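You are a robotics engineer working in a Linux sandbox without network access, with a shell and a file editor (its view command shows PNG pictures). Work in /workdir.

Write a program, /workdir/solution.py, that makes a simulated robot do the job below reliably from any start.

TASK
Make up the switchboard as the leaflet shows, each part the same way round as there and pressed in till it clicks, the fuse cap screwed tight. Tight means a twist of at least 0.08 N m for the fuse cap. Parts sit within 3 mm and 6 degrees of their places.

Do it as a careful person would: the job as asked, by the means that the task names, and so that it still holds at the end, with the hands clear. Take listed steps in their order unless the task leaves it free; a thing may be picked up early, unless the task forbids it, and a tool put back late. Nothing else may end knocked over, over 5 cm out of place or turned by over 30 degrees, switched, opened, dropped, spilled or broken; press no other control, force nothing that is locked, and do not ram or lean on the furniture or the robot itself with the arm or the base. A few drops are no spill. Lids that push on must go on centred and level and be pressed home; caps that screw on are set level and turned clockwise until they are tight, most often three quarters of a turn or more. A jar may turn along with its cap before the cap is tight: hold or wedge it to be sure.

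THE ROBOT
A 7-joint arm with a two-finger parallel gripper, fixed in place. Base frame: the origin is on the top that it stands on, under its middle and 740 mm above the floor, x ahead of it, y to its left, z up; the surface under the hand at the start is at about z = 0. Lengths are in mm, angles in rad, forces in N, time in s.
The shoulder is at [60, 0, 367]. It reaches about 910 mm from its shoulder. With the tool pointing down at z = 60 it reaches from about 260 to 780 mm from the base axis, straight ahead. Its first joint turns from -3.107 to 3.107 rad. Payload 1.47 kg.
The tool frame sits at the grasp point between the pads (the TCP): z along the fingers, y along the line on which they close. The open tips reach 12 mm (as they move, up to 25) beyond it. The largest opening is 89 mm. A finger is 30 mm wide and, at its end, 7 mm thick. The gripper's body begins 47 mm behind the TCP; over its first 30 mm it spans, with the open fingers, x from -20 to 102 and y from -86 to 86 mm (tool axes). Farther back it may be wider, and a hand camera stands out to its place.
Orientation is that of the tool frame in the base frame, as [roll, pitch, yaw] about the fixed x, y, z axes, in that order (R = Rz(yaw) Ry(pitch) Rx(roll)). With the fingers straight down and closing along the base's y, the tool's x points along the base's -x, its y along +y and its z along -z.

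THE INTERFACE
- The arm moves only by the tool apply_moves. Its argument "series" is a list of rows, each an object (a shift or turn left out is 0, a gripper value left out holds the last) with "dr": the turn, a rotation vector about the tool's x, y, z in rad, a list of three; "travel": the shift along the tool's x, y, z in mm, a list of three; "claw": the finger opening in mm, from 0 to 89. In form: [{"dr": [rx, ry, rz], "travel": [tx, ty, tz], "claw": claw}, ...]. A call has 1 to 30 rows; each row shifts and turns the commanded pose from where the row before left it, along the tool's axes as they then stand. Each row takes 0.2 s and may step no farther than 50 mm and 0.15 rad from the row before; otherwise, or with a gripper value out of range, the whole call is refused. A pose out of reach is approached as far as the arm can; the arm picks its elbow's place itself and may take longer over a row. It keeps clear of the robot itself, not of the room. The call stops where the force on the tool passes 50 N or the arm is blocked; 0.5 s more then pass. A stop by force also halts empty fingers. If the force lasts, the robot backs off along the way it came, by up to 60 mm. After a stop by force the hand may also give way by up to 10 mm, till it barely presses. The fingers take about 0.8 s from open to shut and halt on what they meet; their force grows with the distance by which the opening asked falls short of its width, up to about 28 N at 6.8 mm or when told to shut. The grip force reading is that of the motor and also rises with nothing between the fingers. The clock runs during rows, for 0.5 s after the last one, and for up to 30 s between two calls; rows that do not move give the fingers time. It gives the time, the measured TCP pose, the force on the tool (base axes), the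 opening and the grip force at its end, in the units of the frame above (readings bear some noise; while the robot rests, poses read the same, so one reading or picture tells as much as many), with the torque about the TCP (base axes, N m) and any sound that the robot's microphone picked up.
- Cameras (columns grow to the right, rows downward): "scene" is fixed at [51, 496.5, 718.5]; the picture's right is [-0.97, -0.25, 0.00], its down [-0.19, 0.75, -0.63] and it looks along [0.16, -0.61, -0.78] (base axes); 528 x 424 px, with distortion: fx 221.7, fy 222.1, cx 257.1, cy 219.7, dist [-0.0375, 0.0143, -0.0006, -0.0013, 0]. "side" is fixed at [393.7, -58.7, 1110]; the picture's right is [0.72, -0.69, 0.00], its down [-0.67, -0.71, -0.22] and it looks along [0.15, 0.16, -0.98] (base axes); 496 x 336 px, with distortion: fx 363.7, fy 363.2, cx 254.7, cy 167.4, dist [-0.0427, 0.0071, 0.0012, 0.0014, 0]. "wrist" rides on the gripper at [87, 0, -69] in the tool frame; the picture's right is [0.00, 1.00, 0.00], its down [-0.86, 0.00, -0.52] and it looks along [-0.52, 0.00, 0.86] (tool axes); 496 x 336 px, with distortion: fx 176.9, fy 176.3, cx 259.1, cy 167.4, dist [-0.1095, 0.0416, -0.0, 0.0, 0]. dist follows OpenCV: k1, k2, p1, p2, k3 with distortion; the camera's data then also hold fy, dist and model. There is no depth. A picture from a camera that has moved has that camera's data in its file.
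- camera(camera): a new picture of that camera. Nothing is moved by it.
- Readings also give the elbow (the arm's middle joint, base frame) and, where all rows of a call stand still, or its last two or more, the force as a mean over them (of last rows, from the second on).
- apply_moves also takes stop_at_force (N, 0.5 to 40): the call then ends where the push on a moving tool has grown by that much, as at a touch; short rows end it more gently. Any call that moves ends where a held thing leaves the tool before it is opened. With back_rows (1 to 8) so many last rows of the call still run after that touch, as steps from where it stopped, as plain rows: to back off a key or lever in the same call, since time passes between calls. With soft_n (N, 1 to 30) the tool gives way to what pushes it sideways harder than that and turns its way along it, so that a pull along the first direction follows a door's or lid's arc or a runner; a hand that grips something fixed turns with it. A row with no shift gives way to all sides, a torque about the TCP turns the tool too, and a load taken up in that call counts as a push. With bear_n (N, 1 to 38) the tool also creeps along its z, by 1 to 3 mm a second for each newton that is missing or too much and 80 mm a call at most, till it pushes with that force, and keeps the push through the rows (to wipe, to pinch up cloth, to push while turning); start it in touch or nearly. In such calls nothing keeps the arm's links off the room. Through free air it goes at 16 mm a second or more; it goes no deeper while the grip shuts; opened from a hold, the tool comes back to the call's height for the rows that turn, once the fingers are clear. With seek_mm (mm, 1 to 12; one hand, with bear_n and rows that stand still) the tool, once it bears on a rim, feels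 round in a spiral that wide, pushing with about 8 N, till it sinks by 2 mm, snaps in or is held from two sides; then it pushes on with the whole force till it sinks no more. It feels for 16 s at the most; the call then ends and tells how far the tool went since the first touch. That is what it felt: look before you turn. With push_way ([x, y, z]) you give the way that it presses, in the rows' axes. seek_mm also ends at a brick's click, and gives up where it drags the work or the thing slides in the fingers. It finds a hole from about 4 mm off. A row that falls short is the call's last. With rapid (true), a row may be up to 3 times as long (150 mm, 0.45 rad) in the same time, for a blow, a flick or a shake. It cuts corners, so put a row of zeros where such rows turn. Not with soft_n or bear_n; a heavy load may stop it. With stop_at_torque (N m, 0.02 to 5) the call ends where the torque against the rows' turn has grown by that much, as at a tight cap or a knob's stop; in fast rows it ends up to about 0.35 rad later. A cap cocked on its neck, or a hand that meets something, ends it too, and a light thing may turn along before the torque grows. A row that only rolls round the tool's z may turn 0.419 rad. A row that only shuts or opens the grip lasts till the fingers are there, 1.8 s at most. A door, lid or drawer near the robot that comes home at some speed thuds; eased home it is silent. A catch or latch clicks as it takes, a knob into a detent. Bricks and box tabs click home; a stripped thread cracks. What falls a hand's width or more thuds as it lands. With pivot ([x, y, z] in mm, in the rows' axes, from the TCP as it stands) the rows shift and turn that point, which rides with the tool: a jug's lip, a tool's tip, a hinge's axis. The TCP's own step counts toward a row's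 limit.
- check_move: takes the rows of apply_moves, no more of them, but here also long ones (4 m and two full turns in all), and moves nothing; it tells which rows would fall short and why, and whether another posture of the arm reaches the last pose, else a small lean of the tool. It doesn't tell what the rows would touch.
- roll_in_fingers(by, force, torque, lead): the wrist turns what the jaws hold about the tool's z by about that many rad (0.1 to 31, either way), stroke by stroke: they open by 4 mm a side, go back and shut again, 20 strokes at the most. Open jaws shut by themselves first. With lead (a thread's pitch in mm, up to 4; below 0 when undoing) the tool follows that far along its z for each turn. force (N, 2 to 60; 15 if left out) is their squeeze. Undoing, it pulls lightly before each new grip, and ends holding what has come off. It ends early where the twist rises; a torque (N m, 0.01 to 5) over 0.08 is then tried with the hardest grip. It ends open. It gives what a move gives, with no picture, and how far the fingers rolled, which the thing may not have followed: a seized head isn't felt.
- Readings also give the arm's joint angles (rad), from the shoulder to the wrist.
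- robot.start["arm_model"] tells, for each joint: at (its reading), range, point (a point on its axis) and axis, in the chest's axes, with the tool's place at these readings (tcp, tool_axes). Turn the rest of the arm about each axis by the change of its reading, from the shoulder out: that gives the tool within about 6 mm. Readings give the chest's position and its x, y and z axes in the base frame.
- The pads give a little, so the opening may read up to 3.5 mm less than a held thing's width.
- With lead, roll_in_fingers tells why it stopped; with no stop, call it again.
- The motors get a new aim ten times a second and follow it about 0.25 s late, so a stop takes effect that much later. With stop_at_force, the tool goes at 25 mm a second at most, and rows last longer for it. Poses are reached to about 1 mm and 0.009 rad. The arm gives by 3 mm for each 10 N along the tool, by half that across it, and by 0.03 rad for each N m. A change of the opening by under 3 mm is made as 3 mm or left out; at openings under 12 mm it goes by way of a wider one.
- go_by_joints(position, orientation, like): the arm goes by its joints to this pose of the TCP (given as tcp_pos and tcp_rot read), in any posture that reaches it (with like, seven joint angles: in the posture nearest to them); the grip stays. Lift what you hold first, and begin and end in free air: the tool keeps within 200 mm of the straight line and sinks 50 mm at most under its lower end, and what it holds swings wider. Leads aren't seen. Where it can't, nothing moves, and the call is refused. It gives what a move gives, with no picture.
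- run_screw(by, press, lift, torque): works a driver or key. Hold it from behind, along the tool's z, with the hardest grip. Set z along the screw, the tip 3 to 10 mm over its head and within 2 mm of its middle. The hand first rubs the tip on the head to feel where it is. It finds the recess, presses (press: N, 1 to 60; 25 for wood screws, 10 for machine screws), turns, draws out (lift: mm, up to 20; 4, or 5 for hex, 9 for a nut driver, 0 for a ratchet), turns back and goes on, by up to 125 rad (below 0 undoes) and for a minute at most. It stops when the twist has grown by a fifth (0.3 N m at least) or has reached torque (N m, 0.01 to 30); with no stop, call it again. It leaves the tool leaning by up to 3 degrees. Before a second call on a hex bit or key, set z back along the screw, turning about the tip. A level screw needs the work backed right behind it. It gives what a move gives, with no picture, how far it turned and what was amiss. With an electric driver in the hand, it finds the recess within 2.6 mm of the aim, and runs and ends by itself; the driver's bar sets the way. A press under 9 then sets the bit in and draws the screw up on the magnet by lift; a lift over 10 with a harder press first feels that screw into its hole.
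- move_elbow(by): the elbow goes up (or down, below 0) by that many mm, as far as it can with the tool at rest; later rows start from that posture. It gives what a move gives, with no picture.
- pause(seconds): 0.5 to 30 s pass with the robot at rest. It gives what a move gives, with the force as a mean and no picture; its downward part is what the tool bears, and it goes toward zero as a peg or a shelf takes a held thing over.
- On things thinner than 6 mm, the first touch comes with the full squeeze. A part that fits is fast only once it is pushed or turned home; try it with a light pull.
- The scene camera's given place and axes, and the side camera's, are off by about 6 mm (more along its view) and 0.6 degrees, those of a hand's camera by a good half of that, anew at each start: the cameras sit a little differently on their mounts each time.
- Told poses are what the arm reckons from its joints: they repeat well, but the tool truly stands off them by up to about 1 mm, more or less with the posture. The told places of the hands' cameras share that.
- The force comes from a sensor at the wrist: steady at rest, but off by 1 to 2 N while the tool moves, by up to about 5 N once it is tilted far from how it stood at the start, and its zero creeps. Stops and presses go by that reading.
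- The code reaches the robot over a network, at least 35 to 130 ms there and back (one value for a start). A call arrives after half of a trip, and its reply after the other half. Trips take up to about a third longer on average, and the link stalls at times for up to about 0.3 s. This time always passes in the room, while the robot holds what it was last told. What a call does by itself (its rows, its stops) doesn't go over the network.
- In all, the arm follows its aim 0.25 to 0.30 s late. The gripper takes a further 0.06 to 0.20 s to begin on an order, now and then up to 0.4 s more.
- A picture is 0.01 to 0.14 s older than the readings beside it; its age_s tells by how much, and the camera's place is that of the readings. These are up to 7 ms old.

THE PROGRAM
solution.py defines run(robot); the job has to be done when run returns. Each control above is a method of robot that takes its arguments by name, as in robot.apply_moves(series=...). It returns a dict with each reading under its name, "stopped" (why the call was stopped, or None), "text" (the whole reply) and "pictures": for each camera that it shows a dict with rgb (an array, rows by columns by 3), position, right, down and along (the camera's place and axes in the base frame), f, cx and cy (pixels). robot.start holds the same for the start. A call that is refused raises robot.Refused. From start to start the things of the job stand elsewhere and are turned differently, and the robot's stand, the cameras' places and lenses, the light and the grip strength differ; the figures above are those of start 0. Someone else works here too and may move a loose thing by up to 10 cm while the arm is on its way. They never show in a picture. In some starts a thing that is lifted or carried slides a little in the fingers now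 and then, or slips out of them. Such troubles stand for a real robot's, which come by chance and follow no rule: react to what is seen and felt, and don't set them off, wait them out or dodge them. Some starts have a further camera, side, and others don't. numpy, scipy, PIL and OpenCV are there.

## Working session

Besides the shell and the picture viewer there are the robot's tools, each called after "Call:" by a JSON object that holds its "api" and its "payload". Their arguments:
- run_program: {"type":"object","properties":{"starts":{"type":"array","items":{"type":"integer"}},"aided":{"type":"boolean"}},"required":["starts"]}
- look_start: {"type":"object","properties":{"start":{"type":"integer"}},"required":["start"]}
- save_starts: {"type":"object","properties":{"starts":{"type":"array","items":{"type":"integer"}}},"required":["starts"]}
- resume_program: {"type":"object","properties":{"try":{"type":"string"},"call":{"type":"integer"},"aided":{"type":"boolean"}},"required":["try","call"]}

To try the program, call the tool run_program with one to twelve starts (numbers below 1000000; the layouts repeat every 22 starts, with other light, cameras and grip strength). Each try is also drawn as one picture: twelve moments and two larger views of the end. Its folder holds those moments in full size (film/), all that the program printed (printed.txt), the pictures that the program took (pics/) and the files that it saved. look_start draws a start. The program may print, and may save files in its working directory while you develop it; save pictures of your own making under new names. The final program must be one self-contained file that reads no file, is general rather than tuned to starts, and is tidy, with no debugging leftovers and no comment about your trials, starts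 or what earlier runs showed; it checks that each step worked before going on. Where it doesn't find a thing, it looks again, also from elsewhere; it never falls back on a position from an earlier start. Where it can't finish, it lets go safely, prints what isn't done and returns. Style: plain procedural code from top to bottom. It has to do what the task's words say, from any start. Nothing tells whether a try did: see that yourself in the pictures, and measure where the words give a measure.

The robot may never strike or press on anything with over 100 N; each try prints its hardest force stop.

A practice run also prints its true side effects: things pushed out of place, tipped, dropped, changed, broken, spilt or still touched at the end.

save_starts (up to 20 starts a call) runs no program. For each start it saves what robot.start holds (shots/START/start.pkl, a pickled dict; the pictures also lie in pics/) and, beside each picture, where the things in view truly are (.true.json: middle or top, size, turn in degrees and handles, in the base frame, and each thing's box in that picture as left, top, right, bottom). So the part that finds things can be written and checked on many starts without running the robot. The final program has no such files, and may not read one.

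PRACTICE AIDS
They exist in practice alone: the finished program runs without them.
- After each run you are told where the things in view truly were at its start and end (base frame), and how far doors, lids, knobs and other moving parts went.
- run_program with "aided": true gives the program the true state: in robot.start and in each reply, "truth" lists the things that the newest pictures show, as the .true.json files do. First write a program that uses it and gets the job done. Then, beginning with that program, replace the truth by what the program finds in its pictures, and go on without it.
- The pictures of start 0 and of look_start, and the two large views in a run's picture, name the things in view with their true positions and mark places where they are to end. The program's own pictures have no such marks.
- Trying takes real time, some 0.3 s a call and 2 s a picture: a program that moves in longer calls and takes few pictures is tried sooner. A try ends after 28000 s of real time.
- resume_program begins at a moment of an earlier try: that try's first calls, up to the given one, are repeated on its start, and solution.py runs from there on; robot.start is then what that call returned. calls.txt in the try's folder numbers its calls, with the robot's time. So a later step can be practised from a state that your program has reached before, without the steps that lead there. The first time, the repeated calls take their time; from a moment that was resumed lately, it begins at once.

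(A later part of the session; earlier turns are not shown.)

View /workdir/v/a.png

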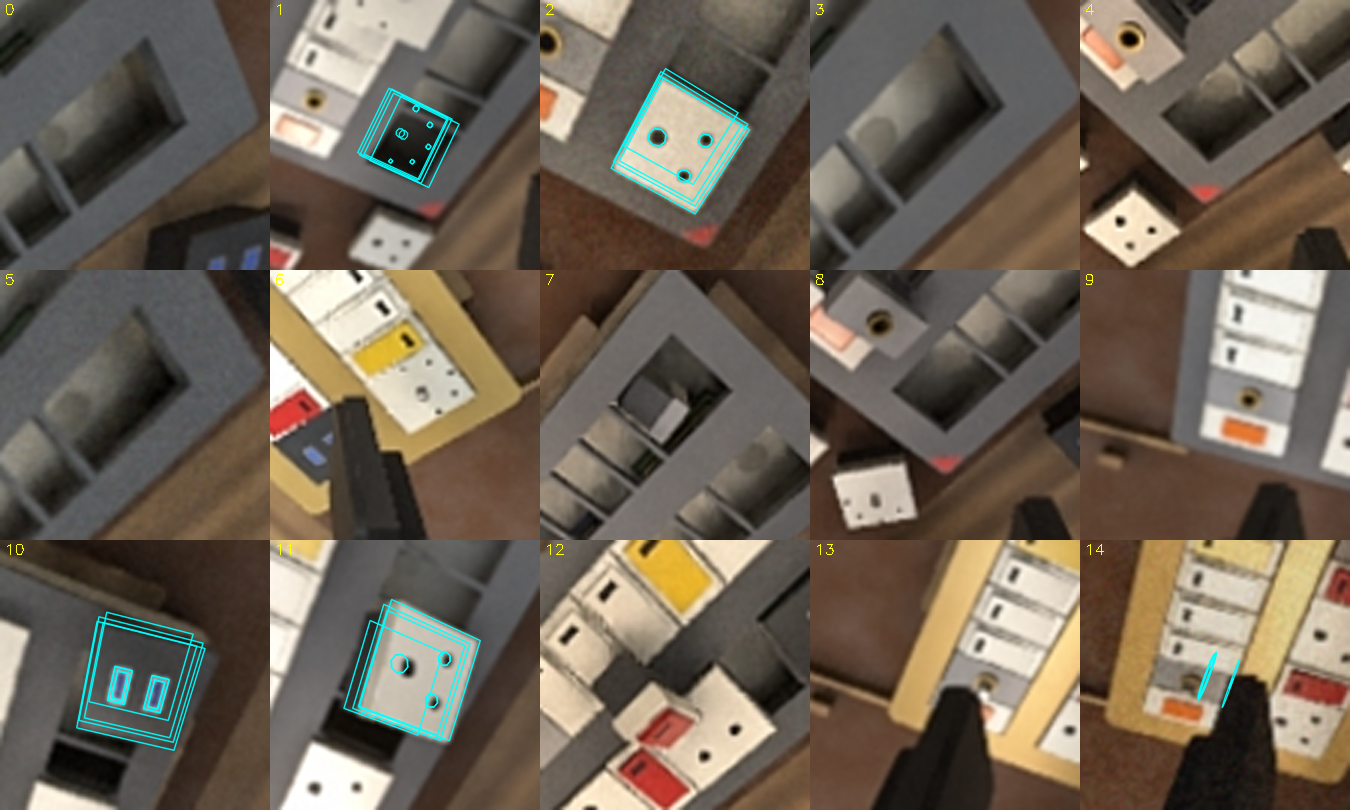

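```bash
cd /workdir; ls; ls dev; wc -l dev/p*.py; cat dev/build.py; cat /tmp/sub.py; cat /tmp/lg.sh /tmp/odd.sh /tmp/dr.sh
```

```text
base.py
dev
exp.py
meas.py
pics
runs
shots
solution.py
start0
tl.py
up.py
v
build.py
cal.pkl
col.pkl
extra.py
extra_plate.py
faces.py
fing.py
g1.py
gather.py
hooks.py
i1.py
k1.py
k2.py
k3.py
k4.py
k5.py
k6.py
k7.py
k8.py
k9.py
lib.py
m1.py
p0_head.py
p1_models.py
p2_camera.py
p3_colour.py
p4_find.py
p5_room.py
p6_grips.py
p7_move.py
p8_look.py
p9_job.py
resume.txt
s1.py
s2.py
s3.py
s4.py
s5.py
s6.py
s7.py
s8.py
s9.py
t1.py
t2.py
t3.py
t4.py
t5.py
v1.py
v2.py
v3.py
w1.py
world0.pkl
world1.pkl
world10.pkl
world11.pkl
world12.pkl
world13.pkl
world18.pkl
world20.pkl
world21.pkl
world3.pkl
world5.pkl
world6.pkl
world8.pkl
world9.pkl
   63 dev/p0_head.py
  211 dev/p1_models.py
  144 dev/p2_camera.py
  141 dev/p3_colour.py
  322 dev/p4_find.py
  119 dev/p5_room.py
  172 dev/p6_grips.py
  128 dev/p7_move.py
  188 dev/p8_look.py
  283 dev/p9_job.py
 1771 total
import glob,sys
def source(final):
    out=[]
    for f in sorted(glob.glob('/workdir/dev/p[0-9]_*.py')):
        for l in open(f).read().rstrip('\n').split('\n'):
            if l.endswith('  # dev'):
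                if not final: out.append(l)
            elif l.endswith('  # final'):
                if final: out.append(l[:-9])
            else: out.append(l)
        out.append('')
    s='\n'.join(out)
    return s if final else s+open('/workdir/dev/hooks.py').read()
if __name__=='__main__':
    s=source('final' in sys.argv)+(open('/workdir/dev/extra.py').read() if 'extra' in sys.argv else ''); compile(s,'s','exec'); open('/workdir/solution.py','w').write(s); print(s.count('\n'),'lines')
def sub(f,a,b,n=1):
    p=f'/workdir/dev/{f}.py'; s=open(p).read(); assert s.count(a)>=1,(f,a); open(p,'w').write(s.replace(a,b) if n==0 else s.replace(a,b,n))
def between(f,a,b,new):
    p=f'/workdir/dev/{f}.py'; s=open(p).read(); i=s.index(a); j=s.index(b,i+1) if b else len(s); open(p,'w').write(s[:i]+new+s[j:])
for d in "$@"; do echo "#### $d"; sed -E 's/(~[-0-9.]+\/[-0-9,]+ ){2,}((~[-0-9.]+\/[-0-9,]+ ){2})/… \2/; s/stopped in row [0-9]+: the force on the tool changed.*got/touch/; s/fly [0-9] [0-3] //g' $d/log.txt | grep -v '^$' | cut -c1-${W:-330}; done
for d in "$@"; do echo "## $d $(grep -c '^take' $d/log.txt) takes $(tail -1 $d/log.txt) $(grep '^camera' $d/log.txt | sed 's/.*\] \[/[/')"; W=300 bash /tmp/lg.sh $d | awk '/^== /{s=$2} {print s": "$0}' | grep -E 'LOST|SLID|hunt|gone|closer|NO PLAN|refused|stop:|heard|grasp False|moved ([4-9]|[1-9][0-9]+)\.|out of reach|\{\}|drag|probe.*probe|thumb lift ([2-9]|1[0-9.])|play [27]|kit match -?[0-4]?[0-9]\.' | grep -v 'torque asked' | cut -c1-${C:-200}; awk '/^grasp True/{d=$(NF-2)-$NF; if(d>3||d<-3)print "   width",$0}' $d/log.txt; done
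for d in "$@"; do echo "## $d $(tail -1 $d/log.txt)"; W=${W:-210} bash /tmp/lg.sh $d | awk -v N=${N:-9} '/^== /{s=$0; n=0} /FORCED|LOST/{if(n<=0)print s; n=N} n>0{print "  "$0; n--}' | sed -E 's/(#[0-9]+ )(#[0-9]+ )+/\1…/g'; done
```

```bash
cd /workdir; cat dev/p0_head.py dev/p1_models.py dev/p2_camera.py
```

```text
"""Makes up the switchboard with the wrist camera, the force sensor and the microphone.

The parts are found by fitting solid models to the pictures, gripped where the hand has room,
stood upright where need be, and pressed into their places in the leaflet's order.
Lengths are in mm, angles in rad and forces in N. A pose is a pair (position, rotation matrix).
"""
import itertools

import cv2
import numpy as np
from scipy import ndimage, optimize
from scipy.spatial.transform import Rotation

UP = np.array([0., 0., 1.])
RANDOM = np.random.default_rng(1)


# ---------------------------------------------------------------- poses

def turn(vector):
    return cv2.Rodrigues(np.asarray(vector, float))[0]


def turn_of(matrix):
    return Rotation.from_matrix(matrix).as_rotvec()


def placed(x=0., y=0., z=0., yaw=0.):
    return np.array([x, y, z], float), turn(UP * yaw)


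def down(yaw):
    """The tool pointing down, its camera on the side of the given direction."""
    return turn(UP * yaw) @ np.diag([1., -1., -1.])


def chain(outer, inner):
    return outer[0] + outer[1] @ inner[0], outer[1] @ inner[1]


def inverse(pose):
    return -pose[1].T @ pose[0], pose[1].T


def carry(pose, points):
    return np.asarray(points, float) @ pose[1].T + pose[0]


def shifted(pose, shift):
    return pose[0] + shift, pose[1]


def yaw_of(pose):
    return np.arctan2(pose[1][1, 0], pose[1][0, 0])


def tilt_of(pose):
    return np.arccos(np.clip(pose[1][2, 2], -1, 1))


def apart(a, b):
    return np.linalg.norm(a[0] - b[0]), np.linalg.norm(turn_of(a[1] @ b[1].T))


# ---------------------------------------------------------------- what the things look like

# For each stuff: its shades on faces that look up, and on upright faces, in a neutral light.
DARK = [(10, 8, 6), (23, 19, 15), (38, 35, 31)]
COLOURS = {
    'white': ([(140, 136, 124), (214, 211, 198), (290, 285, 265)], [(45, 40, 32), (86, 79, 67), (160, 152, 135)]),
    'black': ([(25, 25, 24), (95, 95, 92)], DARK),
    'slate': ([(38, 38, 38), (61, 61, 62), (150, 150, 155)], DARK),
    'grey': ([(75, 75, 75), (150, 150, 150)], [(28, 26, 24), (75, 72, 68)]),
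    'steel': ([(70, 70, 70), (132, 130, 124), (270, 265, 245)], [(30, 24, 20), (52, 42, 36), (130, 122, 108)]),
    'mark': ([(25, 22, 18), (130, 122, 110)], [(10, 8, 6), (70, 65, 58)]),
    'red': ([(130, 35, 32), (181, 50, 46), (230, 65, 60), (250, 190, 180)], [(45, 14, 12), (140, 40, 35)]),
    'orange': ([(190, 95, 35), (250, 135, 50), (260, 215, 170)], [(90, 42, 16), (200, 100, 38)]),
    'yellow': ([(165, 138, 45), (235, 198, 62), (255, 235, 150)], [(60, 48, 16), (175, 145, 46)]),
    'brass': ([(70, 60, 35), (124, 106, 58), (240, 205, 120), (255, 255, 230)], [(35, 28, 15), (90, 72, 40)]),
    'blue': ([(60, 80, 150), (36, 40, 66), (80, 78, 88)], [(14, 15, 25), (30, 38, 85)]),
    'green': ([(60, 115, 62), (35, 52, 26), (95, 100, 62)], [(12, 18, 8), (32, 62, 26)]),
    'gold': ([(130, 104, 58), (166, 137, 80), (250, 220, 140)], [(45, 33, 15), (100, 78, 40)]),
    'cream': ([(110, 104, 90), (200, 193, 173), (255, 250, 230)], [(55, 50, 40), (170, 163, 143)]),
    'port': ([(60, 72, 135), (140, 155, 200)], [(25, 30, 60), (80, 90, 140)]),
    'glass': ([(85, 68, 52), (150, 135, 115)], [(85, 68, 52), (150, 135, 115)]),
    'mat': ([(48, 34, 26), (80, 58, 45), (120, 90, 74)], [(26, 18, 13), (48, 34, 26)]),
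    'wood': ([(55, 43, 31), (104, 83, 61), (185, 142, 100)], [(32, 24, 17), (55, 43, 31)]),
}
STUFF = {name: 3 * k for k, name in enumerate(COLOURS)}
SHADES = [(name, np.array(shades)) for name, (top, side) in COLOURS.items() for shades in (top, side + top, side)]


def slant_of(rise):
    """Which shades suit a face whose normal rises so: 0 looks up, 1 slants, 2 is upright."""
    return np.int32(rise < .85) + (rise < .2)


def block(colour, x, y, low, high, at=(0, 0)):
    """An upright prism, given by its half sizes."""
    return colour, np.array([(x, y), (-x, y), (-x, -y), (x, -y)], float) + at, low, high


def disc(colour, radius, low, high, at=(0, 0)):
    angles = np.linspace(0, 2 * np.pi, 20 if radius > 5 else 8, endpoint=False)
    return colour, radius * np.c_[np.cos(angles), np.sin(angles)] + at, low, high


def module(colour, half, *marks):
    return [block(colour, half, 22.5, 22, 31), block('black', half - 1.8, 20.3, 0, 22), *marks]


def switch(colour):
    rocker = [block(colour, 8.8, 5.87, 31, 34.6 + .8 * step, (0, 11.74 * step)) for step in (-1, 0, 1)]
    return module('white', 11.5, *rocker, block('mark', 4.5, 2, 35.4, 35.6, (0, 12)))


def bar(colour):
    return [block(colour, 30, 6, 0, 11), block('brass', 27, 4, 11, 17),
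            *[disc('steel', 2.6, 17, 18, (x, 0)) for x in (-21, -10.5, 0, 10.5, 21)]]


def frame(colour, x, y, height, far, near, window):
    """A flat frame with a middle rib and two rows of windows, each row given by its crossbars."""
    rails = [block(colour, x, 34 - window, 0, height)]
    for side, bars in ((1, far), (-1, near)):
        rails.append(block(colour, x, (y - 34 - window) / 2, 0, height, (0, side * (y + 34 + window) / 2)))
        rails += [block(colour, (b - a) / 2, window, 0, height, ((a + b) / 2, side * 34)) for a, b in bars]
    return rails


def crossbars(*places):
    return [(-113, -92.5), (92.5, 113), *[(x - 1.5, x + 1.5) for x in places]]


SHAPES = {
    'neutral bar': bar('blue'),
    'earth bar': bar('green'),
    'lamp': module('white', 11.5, block('orange', 6.8, 11.8, 31, 34)),
    'fuse holder': module('grey', 11.5, disc('brass', 5.8, 31, 36), disc('mark', 3.5, 36, 36.1)),
    'light switch': switch('white'),
    'bell push': switch('yellow'),
    'power switch': switch('red'),
    'fan regulator': module('white', 23.25, disc('steel', 3, 31, 40), *[
        disc('mark', 2 - k / 5, 31, 31.2, 19.2 * np.array([np.cos(k * np.pi / 4), np.sin(k * np.pi / 4)]))
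        for k in range(5)]),
    'socket': module('white', 23.25, disc('mark', 4, 31, 31.2, (0, 11)),
                     *[disc('mark', 3, 31, 31.2, (x, -8.3)) for x in (-9.5, 9.5)]),
    'charger': module('slate', 23.25, *[piece for y in (-8, 8) for piece in (
        block('steel', 7.5, 3.7, 31, 31.5, (0, y)), block('port', 6, 2.2, 31.5, 31.7, (0, y)))]),
    'knob': [disc('steel', 14.8, 0, 14.4), disc('steel', 13.5, 14.4, 15), disc('mark', 3.2, -.1, 0)],
    'fuse cap': [disc('black', 9.4, 0, 18), disc('mark', 5.6, -.1, 0)],
    'fuse': [disc('glass', 3, .1, 31.9), disc('steel', 3.2, 0, 7), disc('steel', 3.2, 25, 32)],
    'grid': frame('grey', 113, 75, 13, crossbars(-70.5, -47, -23.5, 0, 23.5, 47), crossbars(-47, -23.5, 23.5, 47), 20.8),
    'face plate': frame('gold', 115, 77, 8, *[[(-115, -94.5), (94.5, 115)]] * 2, 23.25),
    'box': [block('cream', 110, 72, 12, 15), *[block('cream', 113, 1.5, 12, 57, (0, y)) for y in (-73.5, 73.5)],
            *[block('cream', 1.5, 72, 12, 57, (x, 0)) for x in (-111.5, 111.5)],
            block('blue', 32, 8, 15, 15.2, (-50, 0)), block('green', 32, 8, 15, 15.2, (50, 0))],
    'mat': [block('mat', 390, 160, 0, 12, (0, 45)), block('wood', 9.5, 9.5, 12, 26, (0, 150)),
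            *[block('wood', 2.5, 50, 12, 24, (x, 127)) for x in (-358, -152, 152, 358)],
            *[block('wood', 5, 7, 12, 26, (x, 127)) for x in (-330, -180, 180, 330)],
            *[block('wood', 68, 5.5, 12, 24, (0, y)) for y in (-81.5, 81.5)],
            *[block('wood', 5.5, 45, 12, 24, (x, 0)) for x in (-119.5, 119.5)]],
    'leaflet': [block('white', 212, 4, 0, 315)],
    'stand': [block('black', 139, 173, 70, 102, (3, 37)), disc('black', 132, 0, 70),
              disc('white', 55, 102, 300, (60, 0)), disc('black', 40, 102, 900, (-85, 160))],
    'finger': [block('black', 15, 3.5, -20, 0, (0, 3.5)), block('black', 15, 5.5, -40, -20, (0, 5.5)),
               block('black', 15, 9.5, -52, -40, (0, 9.5)), block('black', 15, 18, -72, -52, (0, 18))],
    'palm': [block('grey', 22, 50, -77, -47), block('grey', 38, 58, -170, -77), block('grey', 42, 42, -295, -170),
             block('black', 12, 30, -127, -73, (-48, 0)), block('black', 27, 6, -140, -85, (63, 0)),
             block('black', 17, 16, -105, -60, (99, 0))],
    'link': [block('white', 48, 48, -48, 48)],
    'table': [block('wood', 1500, 1500, -50, 0)],
    'walls': [block('white', 900, 50, 0, 1500, (0, 455)), block('white', 50, 900, 0, 1500, (675, 0))],
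    'easel': [block('white', 215, 70, -60, 315, (0, 70))],
    'box margin': [*[block('cream', 122, 4.5, 12, 57, (0, y)) for y in (-79.5, 79.5)],
                   *[block('cream', 4.5, 75, 12, 57, (x, 0)) for x in (-117.5, 117.5)]],
}
ROUND = ('knob', 'fuse cap', 'fuse')
FRAMES = ('grid', 'face plate')
MODELS = {}


def corners_of(piece):
    _, outline, low, high = piece
    return np.vstack([np.c_[outline, np.full(len(outline), z)] for z in (low, high)])


def outward(outline):
    along = np.roll(outline, -1, 0) - outline
    return np.c_[along[:, 1], -along[:, 0]] / np.linalg.norm(along, axis=1)[:, None]


def planes_of(piece):
    """The normals of a prism's faces, and how far out along them the faces lie."""
    if id(piece) not in MODELS:
        _, outline, low, high = piece
        sides = outward(outline)
        MODELS[id(piece)] = (np.vstack([np.c_[sides, np.zeros(len(sides))], -UP, UP]),
                             np.r_[(outline * sides).sum(1), -low, high], piece)
    return MODELS[id(piece)][:2]


def depth_in(piece, points):
    """How deep points lie in a prism; below 0 outside."""
    normals, offsets = planes_of(piece)
    return (offsets[:, None] - normals @ points.T).min(0)


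def spread(length, gap):
    count = max(1, int(np.ceil(length / gap)))
    return (np.arange(count) + .5) / count


def surface(name, gap):
    """Points about gap apart on a shape's open surface: rows of position, normal, area, colour."""
    if (name, gap) not in MODELS:
        rows = []
        for piece in SHAPES[name]:
            colour, outline, low, high = piece
            code, least, size = STUFF[colour], outline.min(0), np.ptp(outline, axis=0)
            flat = np.array([[*(least + size * (u, v)), low] for u in spread(size[0], gap) for v in spread(size[1], gap)])
            area = size.prod() / len(flat)
            for x, y, _ in flat[depth_in(piece, flat) >= 0]:
                rows += [(x, y, high, 0, 0, 1, area, code), (x, y, low, 0, 0, -1, area, code)]
            if high - low > 1:
                for a, b, normal in zip(outline, np.roll(outline, -1, 0), outward(outline)):
                    length = np.linalg.norm(b - a)
                    spots = list(itertools.product(spread(length, gap), spread(high - low, gap)))
                    rows += [(*(a + (b - a) * u), low + (high - low) * v, *normal, 0, length * (high - low) / len(spots), code)
                             for u, v in spots]
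        rows = np.array(rows)
        covered = np.any([depth_in(piece, rows[:, :3] + .05 * rows[:, 3:6]) > 0 for piece in SHAPES[name]], axis=0)
        MODELS[name, gap] = rows[~covered].astype(np.float32)
    return MODELS[name, gap]


def rim(x, y, z, gap, at=(0, 0), sign=1):
    """Points along the outline of a level rectangle: rows of position and the way out of the solid."""
    _, outline, _, _ = block('', x, y, z, z, at)
    return np.array([(*(a + (b - a) * u), z, *(sign * normal), 0)
                     for a, b, normal in zip(outline, np.roll(outline, -1, 0), outward(outline))
                     for u in .1 + .8 * spread(np.linalg.norm(b - a), gap)])


def edges_of(name):
    """The top edges by which the box or a frame is measured."""
    if name == 'box':
        return rim(113, 75, 57, 8)
    x, y, z, window = (113, 75, 13, (92.5, 20.8)) if name == 'grid' else (115, 77, 8, (94.5, 23.25))
    return np.vstack([rim(x, y, z, 8), *[rim(*window, z, 10, (0, row), -1) for row in (-34, 34)]])


def corners_in(name):
    return np.vstack([corners_of(piece) for piece in SHAPES[name]])


def same_turns(name):
    """The turns about its upright that make no difference to a part."""
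    if name in ROUND:
        return np.arange(24) * np.pi / 12
    return (0, np.pi) if name in ('lamp', 'fuse holder', 'charger', 'neutral bar', 'earth bar') else (0,)


def centre_of(name):
    return UP * max(high for _, _, _, high in SHAPES[name][:2]) / 2


def fingertip(opening):
    """How far the tips reach beyond the TCP."""
    return np.sqrt(55 ** 2 - (opening - 17) ** 2 / 4) - 29.8


def fingers(tool, opening):
    return [('finger', chain(tool, placed(0, side * opening / 2, fingertip(opening), np.pi * (side < 0)))) for side in (1, -1)]

# ---------------------------------------------------------------- pictures

SIZE = (544, 368)
CAMERA = {'error': np.zeros(6)}


def learn_camera(picture, rgb):
    """Notes the lens, how far dim pictures must be brightened, and the colour cast on the hand's grey body."""
    lens = np.array([[picture['f'], 0, picture['cx']], [0, picture['fy'], picture['cy']], [0, 0, 1]])
    ideal = np.array([[picture['f'], 0, SIZE[0] / 2], [0, picture['f'], SIZE[1] / 2], [0, 0, 1]])
    shadows, middle = np.percentile(rgb.mean(2), (5, 50)).tolist()
    boost = max(1., 75 / (middle - shadows))
    black = max(0., 24 - shadows * boost)
    cast = (np.median(rgb[305:330, 200:320].reshape(-1, 3), 0) * boost + black) / (138, 133, 123)
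    CAMERA.update(f=picture['f'], boost=boost, black=black, cast=cast / cast.mean(),
                  map=cv2.initUndistortRectifyMap(lens, np.array(picture['dist'], float), None, ideal, SIZE, cv2.CV_32FC1))


def view_from(picture, tool, opening):
    """A wrist picture without its lens distortion, and a mask of what the hand leaves free."""
    rgb = np.asarray(picture['rgb'], np.float32)
    if 'map' not in CAMERA:
        learn_camera(picture, rgb)
    u, v = CAMERA['map']
    rgb = rgb * CAMERA['boost'] + CAMERA['black']
    axes = Rotation.from_matrix(np.array([picture['right'], picture['down'], picture['along']]).T).as_matrix()
    view = {'rgb': cv2.remap(rgb, u, v, cv2.INTER_CUBIC, borderMode=cv2.BORDER_REPLICATE),
            'told': (np.array(picture['position'], float), axes), 'hand': fingers(tool, opening),
            'inside': (u > 1) & (v > 1) & (u < rgb.shape[1] - 2) & (v < 280)}
    view['free'] = view['inside'] & ~ndimage.binary_dilation(trace(eye_of(view), view['hand'])[1], iterations=6)
    return view


def eye_of(view, error=None):
    """The camera's pose, corrected for how it sits on its mount."""
    error = CAMERA['error'] if error is None else error
    return chain(view['told'], (error[:3], turn(error[3:] / 100)))


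def project(eye, points):
    local = (points - eye[0]) @ eye[1]
    return local[..., :2] * (CAMERA['f'] / np.maximum(local[..., 2:], 5)) + np.array(SIZE) / 2


def pixels(image, spots):
    """The nearest pixels; the picture's border stands for all that lies outside."""
    return image[np.clip(spots[..., 1] + .5, 0, SIZE[1] - 1).astype(int), np.clip(spots[..., 0] + .5, 0, SIZE[0] - 1).astype(int)]


def trace(eye, things, window=(0, 0, *SIZE), fine=1):
    """Draws (name, pose) pairs into a window of the picture.

    Gives each pixel's inverse depth and face number (0 for none), and each face's stuff and thing.
    """
    x, y = (((np.arange(window[k] * fine, window[k + 2] * fine, dtype=np.float32) + .5) / fine - .5 - SIZE[k] / 2) / CAMERA['f']
            for k in (0, 1))
    near, faces, stuffs, owners = np.zeros((len(y), len(x)), np.float32), np.zeros((len(y), len(x)), np.int32), [STUFF['wood']], [-1]
    for owner, (name, pose) in enumerate(things):
        own = chain(inverse(pose), eye)
        for piece in SHAPES[name]:
            normals, offsets = planes_of(piece)
            gaps = offsets - normals @ own[0]
            corners = (corners_of(piece) - own[0]) @ own[1]
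            spots = corners[:, :2] / np.maximum(corners[:, 2:], .01)
            cols, rows = (slice(*np.searchsorted(axis, (spots[:, k].min(), spots[:, k].max()))) for k, axis in enumerate((x, y)))
            front = gaps < 0
            if not front.any() or not near[rows, cols].size or corners[:, 2].max() < 0:
                continue
            a, b, c = (normals @ own[1] / (gaps[:, None] + 1e-9)).T.astype(np.float32)[..., None, None]
            meets = a * x[cols] + (b * y[rows, None] + c)
            first = meets[front].min(0)
            hit = (first > meets[~front].max(0)) & (first > near[rows, cols])
            near[rows, cols][hit] = first[hit]
            faces[rows, cols][hit] = len(stuffs) + meets[front][:, hit].argmin(0)
            stuffs += list(STUFF[piece[0]] + slant_of(normals[front] @ pose[1][2]))
            owners += [owner] * front.sum()
    return near, faces, np.array(stuffs), np.array(owners)


def find_edges(view, eye, edges, reach, sign):
    """Looks across each model edge for the strongest step; sign 1 wants the solid brighter, 0 takes any step."""
    spots = project(eye, edges[:, :3])
    along = project(eye, edges[:, :3] + edges[:, 6:9]) - spots
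    along /= np.linalg.norm(along, axis=1)[:, None] + 1e-9
    across = np.c_[along[:, 1], -along[:, 0]]
    across *= np.sign((across * (project(eye, edges[:, :3] + edges[:, 3:6]) - spots)).sum(1))[:, None]
    steps = np.arange(-reach - 1.25, reach + 1.26, .25)
    line = spots[:, None] + across[:, None] * steps[:, None]
    profile = sum(cv2.remap(view['rgb'], (line + k * along[:, None]).astype(np.float32), None, cv2.INTER_CUBIC) for k in (-1, 0, 1)) / 3
    change = profile[:, :-6] - profile[:, 6:]
    strength = sign * change.sum(2) / 1.7 if sign else np.linalg.norm(change, axis=2)
    steps, rows = steps[3:-3], np.arange(len(edges))
    peaks = (strength[:, 1:-1] >= strength[:, :-2]) & (strength[:, 1:-1] >= strength[:, 2:])
    best = (peaks * strength[:, 1:-1] * np.exp(-.7 * (steps[1:-1] / reach) ** 2)).argmax(1) + 1
    before, peak, after = (strength[rows, best + k] for k in (-1, 0, 1))
    offset = steps[best] + .125 * np.clip((after - before) / (2 * peak - before - after + 1e-9), -2, 2)
    return spots + across * offset[:, None], across, (peak > 7) & peaks[rows, best - 1] & pixels(view['free'], spots)


def fit_edges(views, things, reaches, play, calibrate=False):
    """Moves things, given as (edges, pose, sign), till their edges lie on those in the views.

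    play tells how far each thing may shift and turn (in 0.01 rad) along and about its own axes.
    Returns the poses and the share of edge points that were found in their places.
    """
    edges = [np.c_[rows, np.cross(UP, rows[:, 3:6])] for rows, _, _ in things]
    spring = 1 / np.r_[np.tile(play, len(things)), [5, 5, 5, 1, 1, 1] if calibrate else []]
    state = np.zeros(len(spring))

    def unpack(state):
        poses = [chain(pose, (s[:3], turn(s[3:] / 100))) for (_, pose, _), s in zip(things, state.reshape(-1, 6))]
        return poses, [eye_of(view, CAMERA['error'] + (state[-6:] if calibrate else 0)) for view in views]

    def misses(state, found):
        poses, eyes = unpack(state)
        return np.concatenate([((project(eyes[v], carry(poses[t], points)) - spots) * across).sum(1)
                               for v, t, points, spots, across in found])

    for reach in reaches:
        poses, eyes = unpack(state)
        found, sought = [], 0
        for (v, view), (t, pose) in itertools.product(enumerate(views), enumerate(poses)):
            rows = np.c_[carry(pose, edges[t][:, :3]), edges[t][:, 3:6] @ pose[1].T, edges[t][:, 6:] @ pose[1].T]
            sight = eyes[v][0] - rows[:, :3]
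            clear = (sight @ pose[1][:, 2] > .55 * np.linalg.norm(sight, axis=1)) & pixels(view['free'], project(eyes[v], rows[:, :3]))
            clear &= ((sight * rows[:, 3:6]).sum(1) < 0) | (things[t][2] <= 0)
            if clear.any():
                spots, across, good = find_edges(view, eyes[v], rows[clear], reach, things[t][2])
                found.append((v, t, edges[t][clear][good, :3], spots[good], across[good]))
                sought += clear.sum()
        if sum(len(points) for _, _, points, _, _ in found) < 8:
            return poses, 0.
        for _ in range(3):
            miss = misses(state, found)
            slopes = np.array([(misses(state + .01 * unit, found) - miss) / .01 for unit in np.eye(len(state))])
            weighted = slopes / (1 + (4 * miss / reach) ** 2)
            state -= np.linalg.solve(weighted @ slopes.T + np.diag(spring ** 2), weighted @ miss + spring ** 2 * state)
    share = (abs(misses(state, found)) < .7).sum() / sought
    poses, _ = unpack(state)
    if calibrate:
        CAMERA['error'] = CAMERA['error'] + state[-6:]
    return poses, share
```

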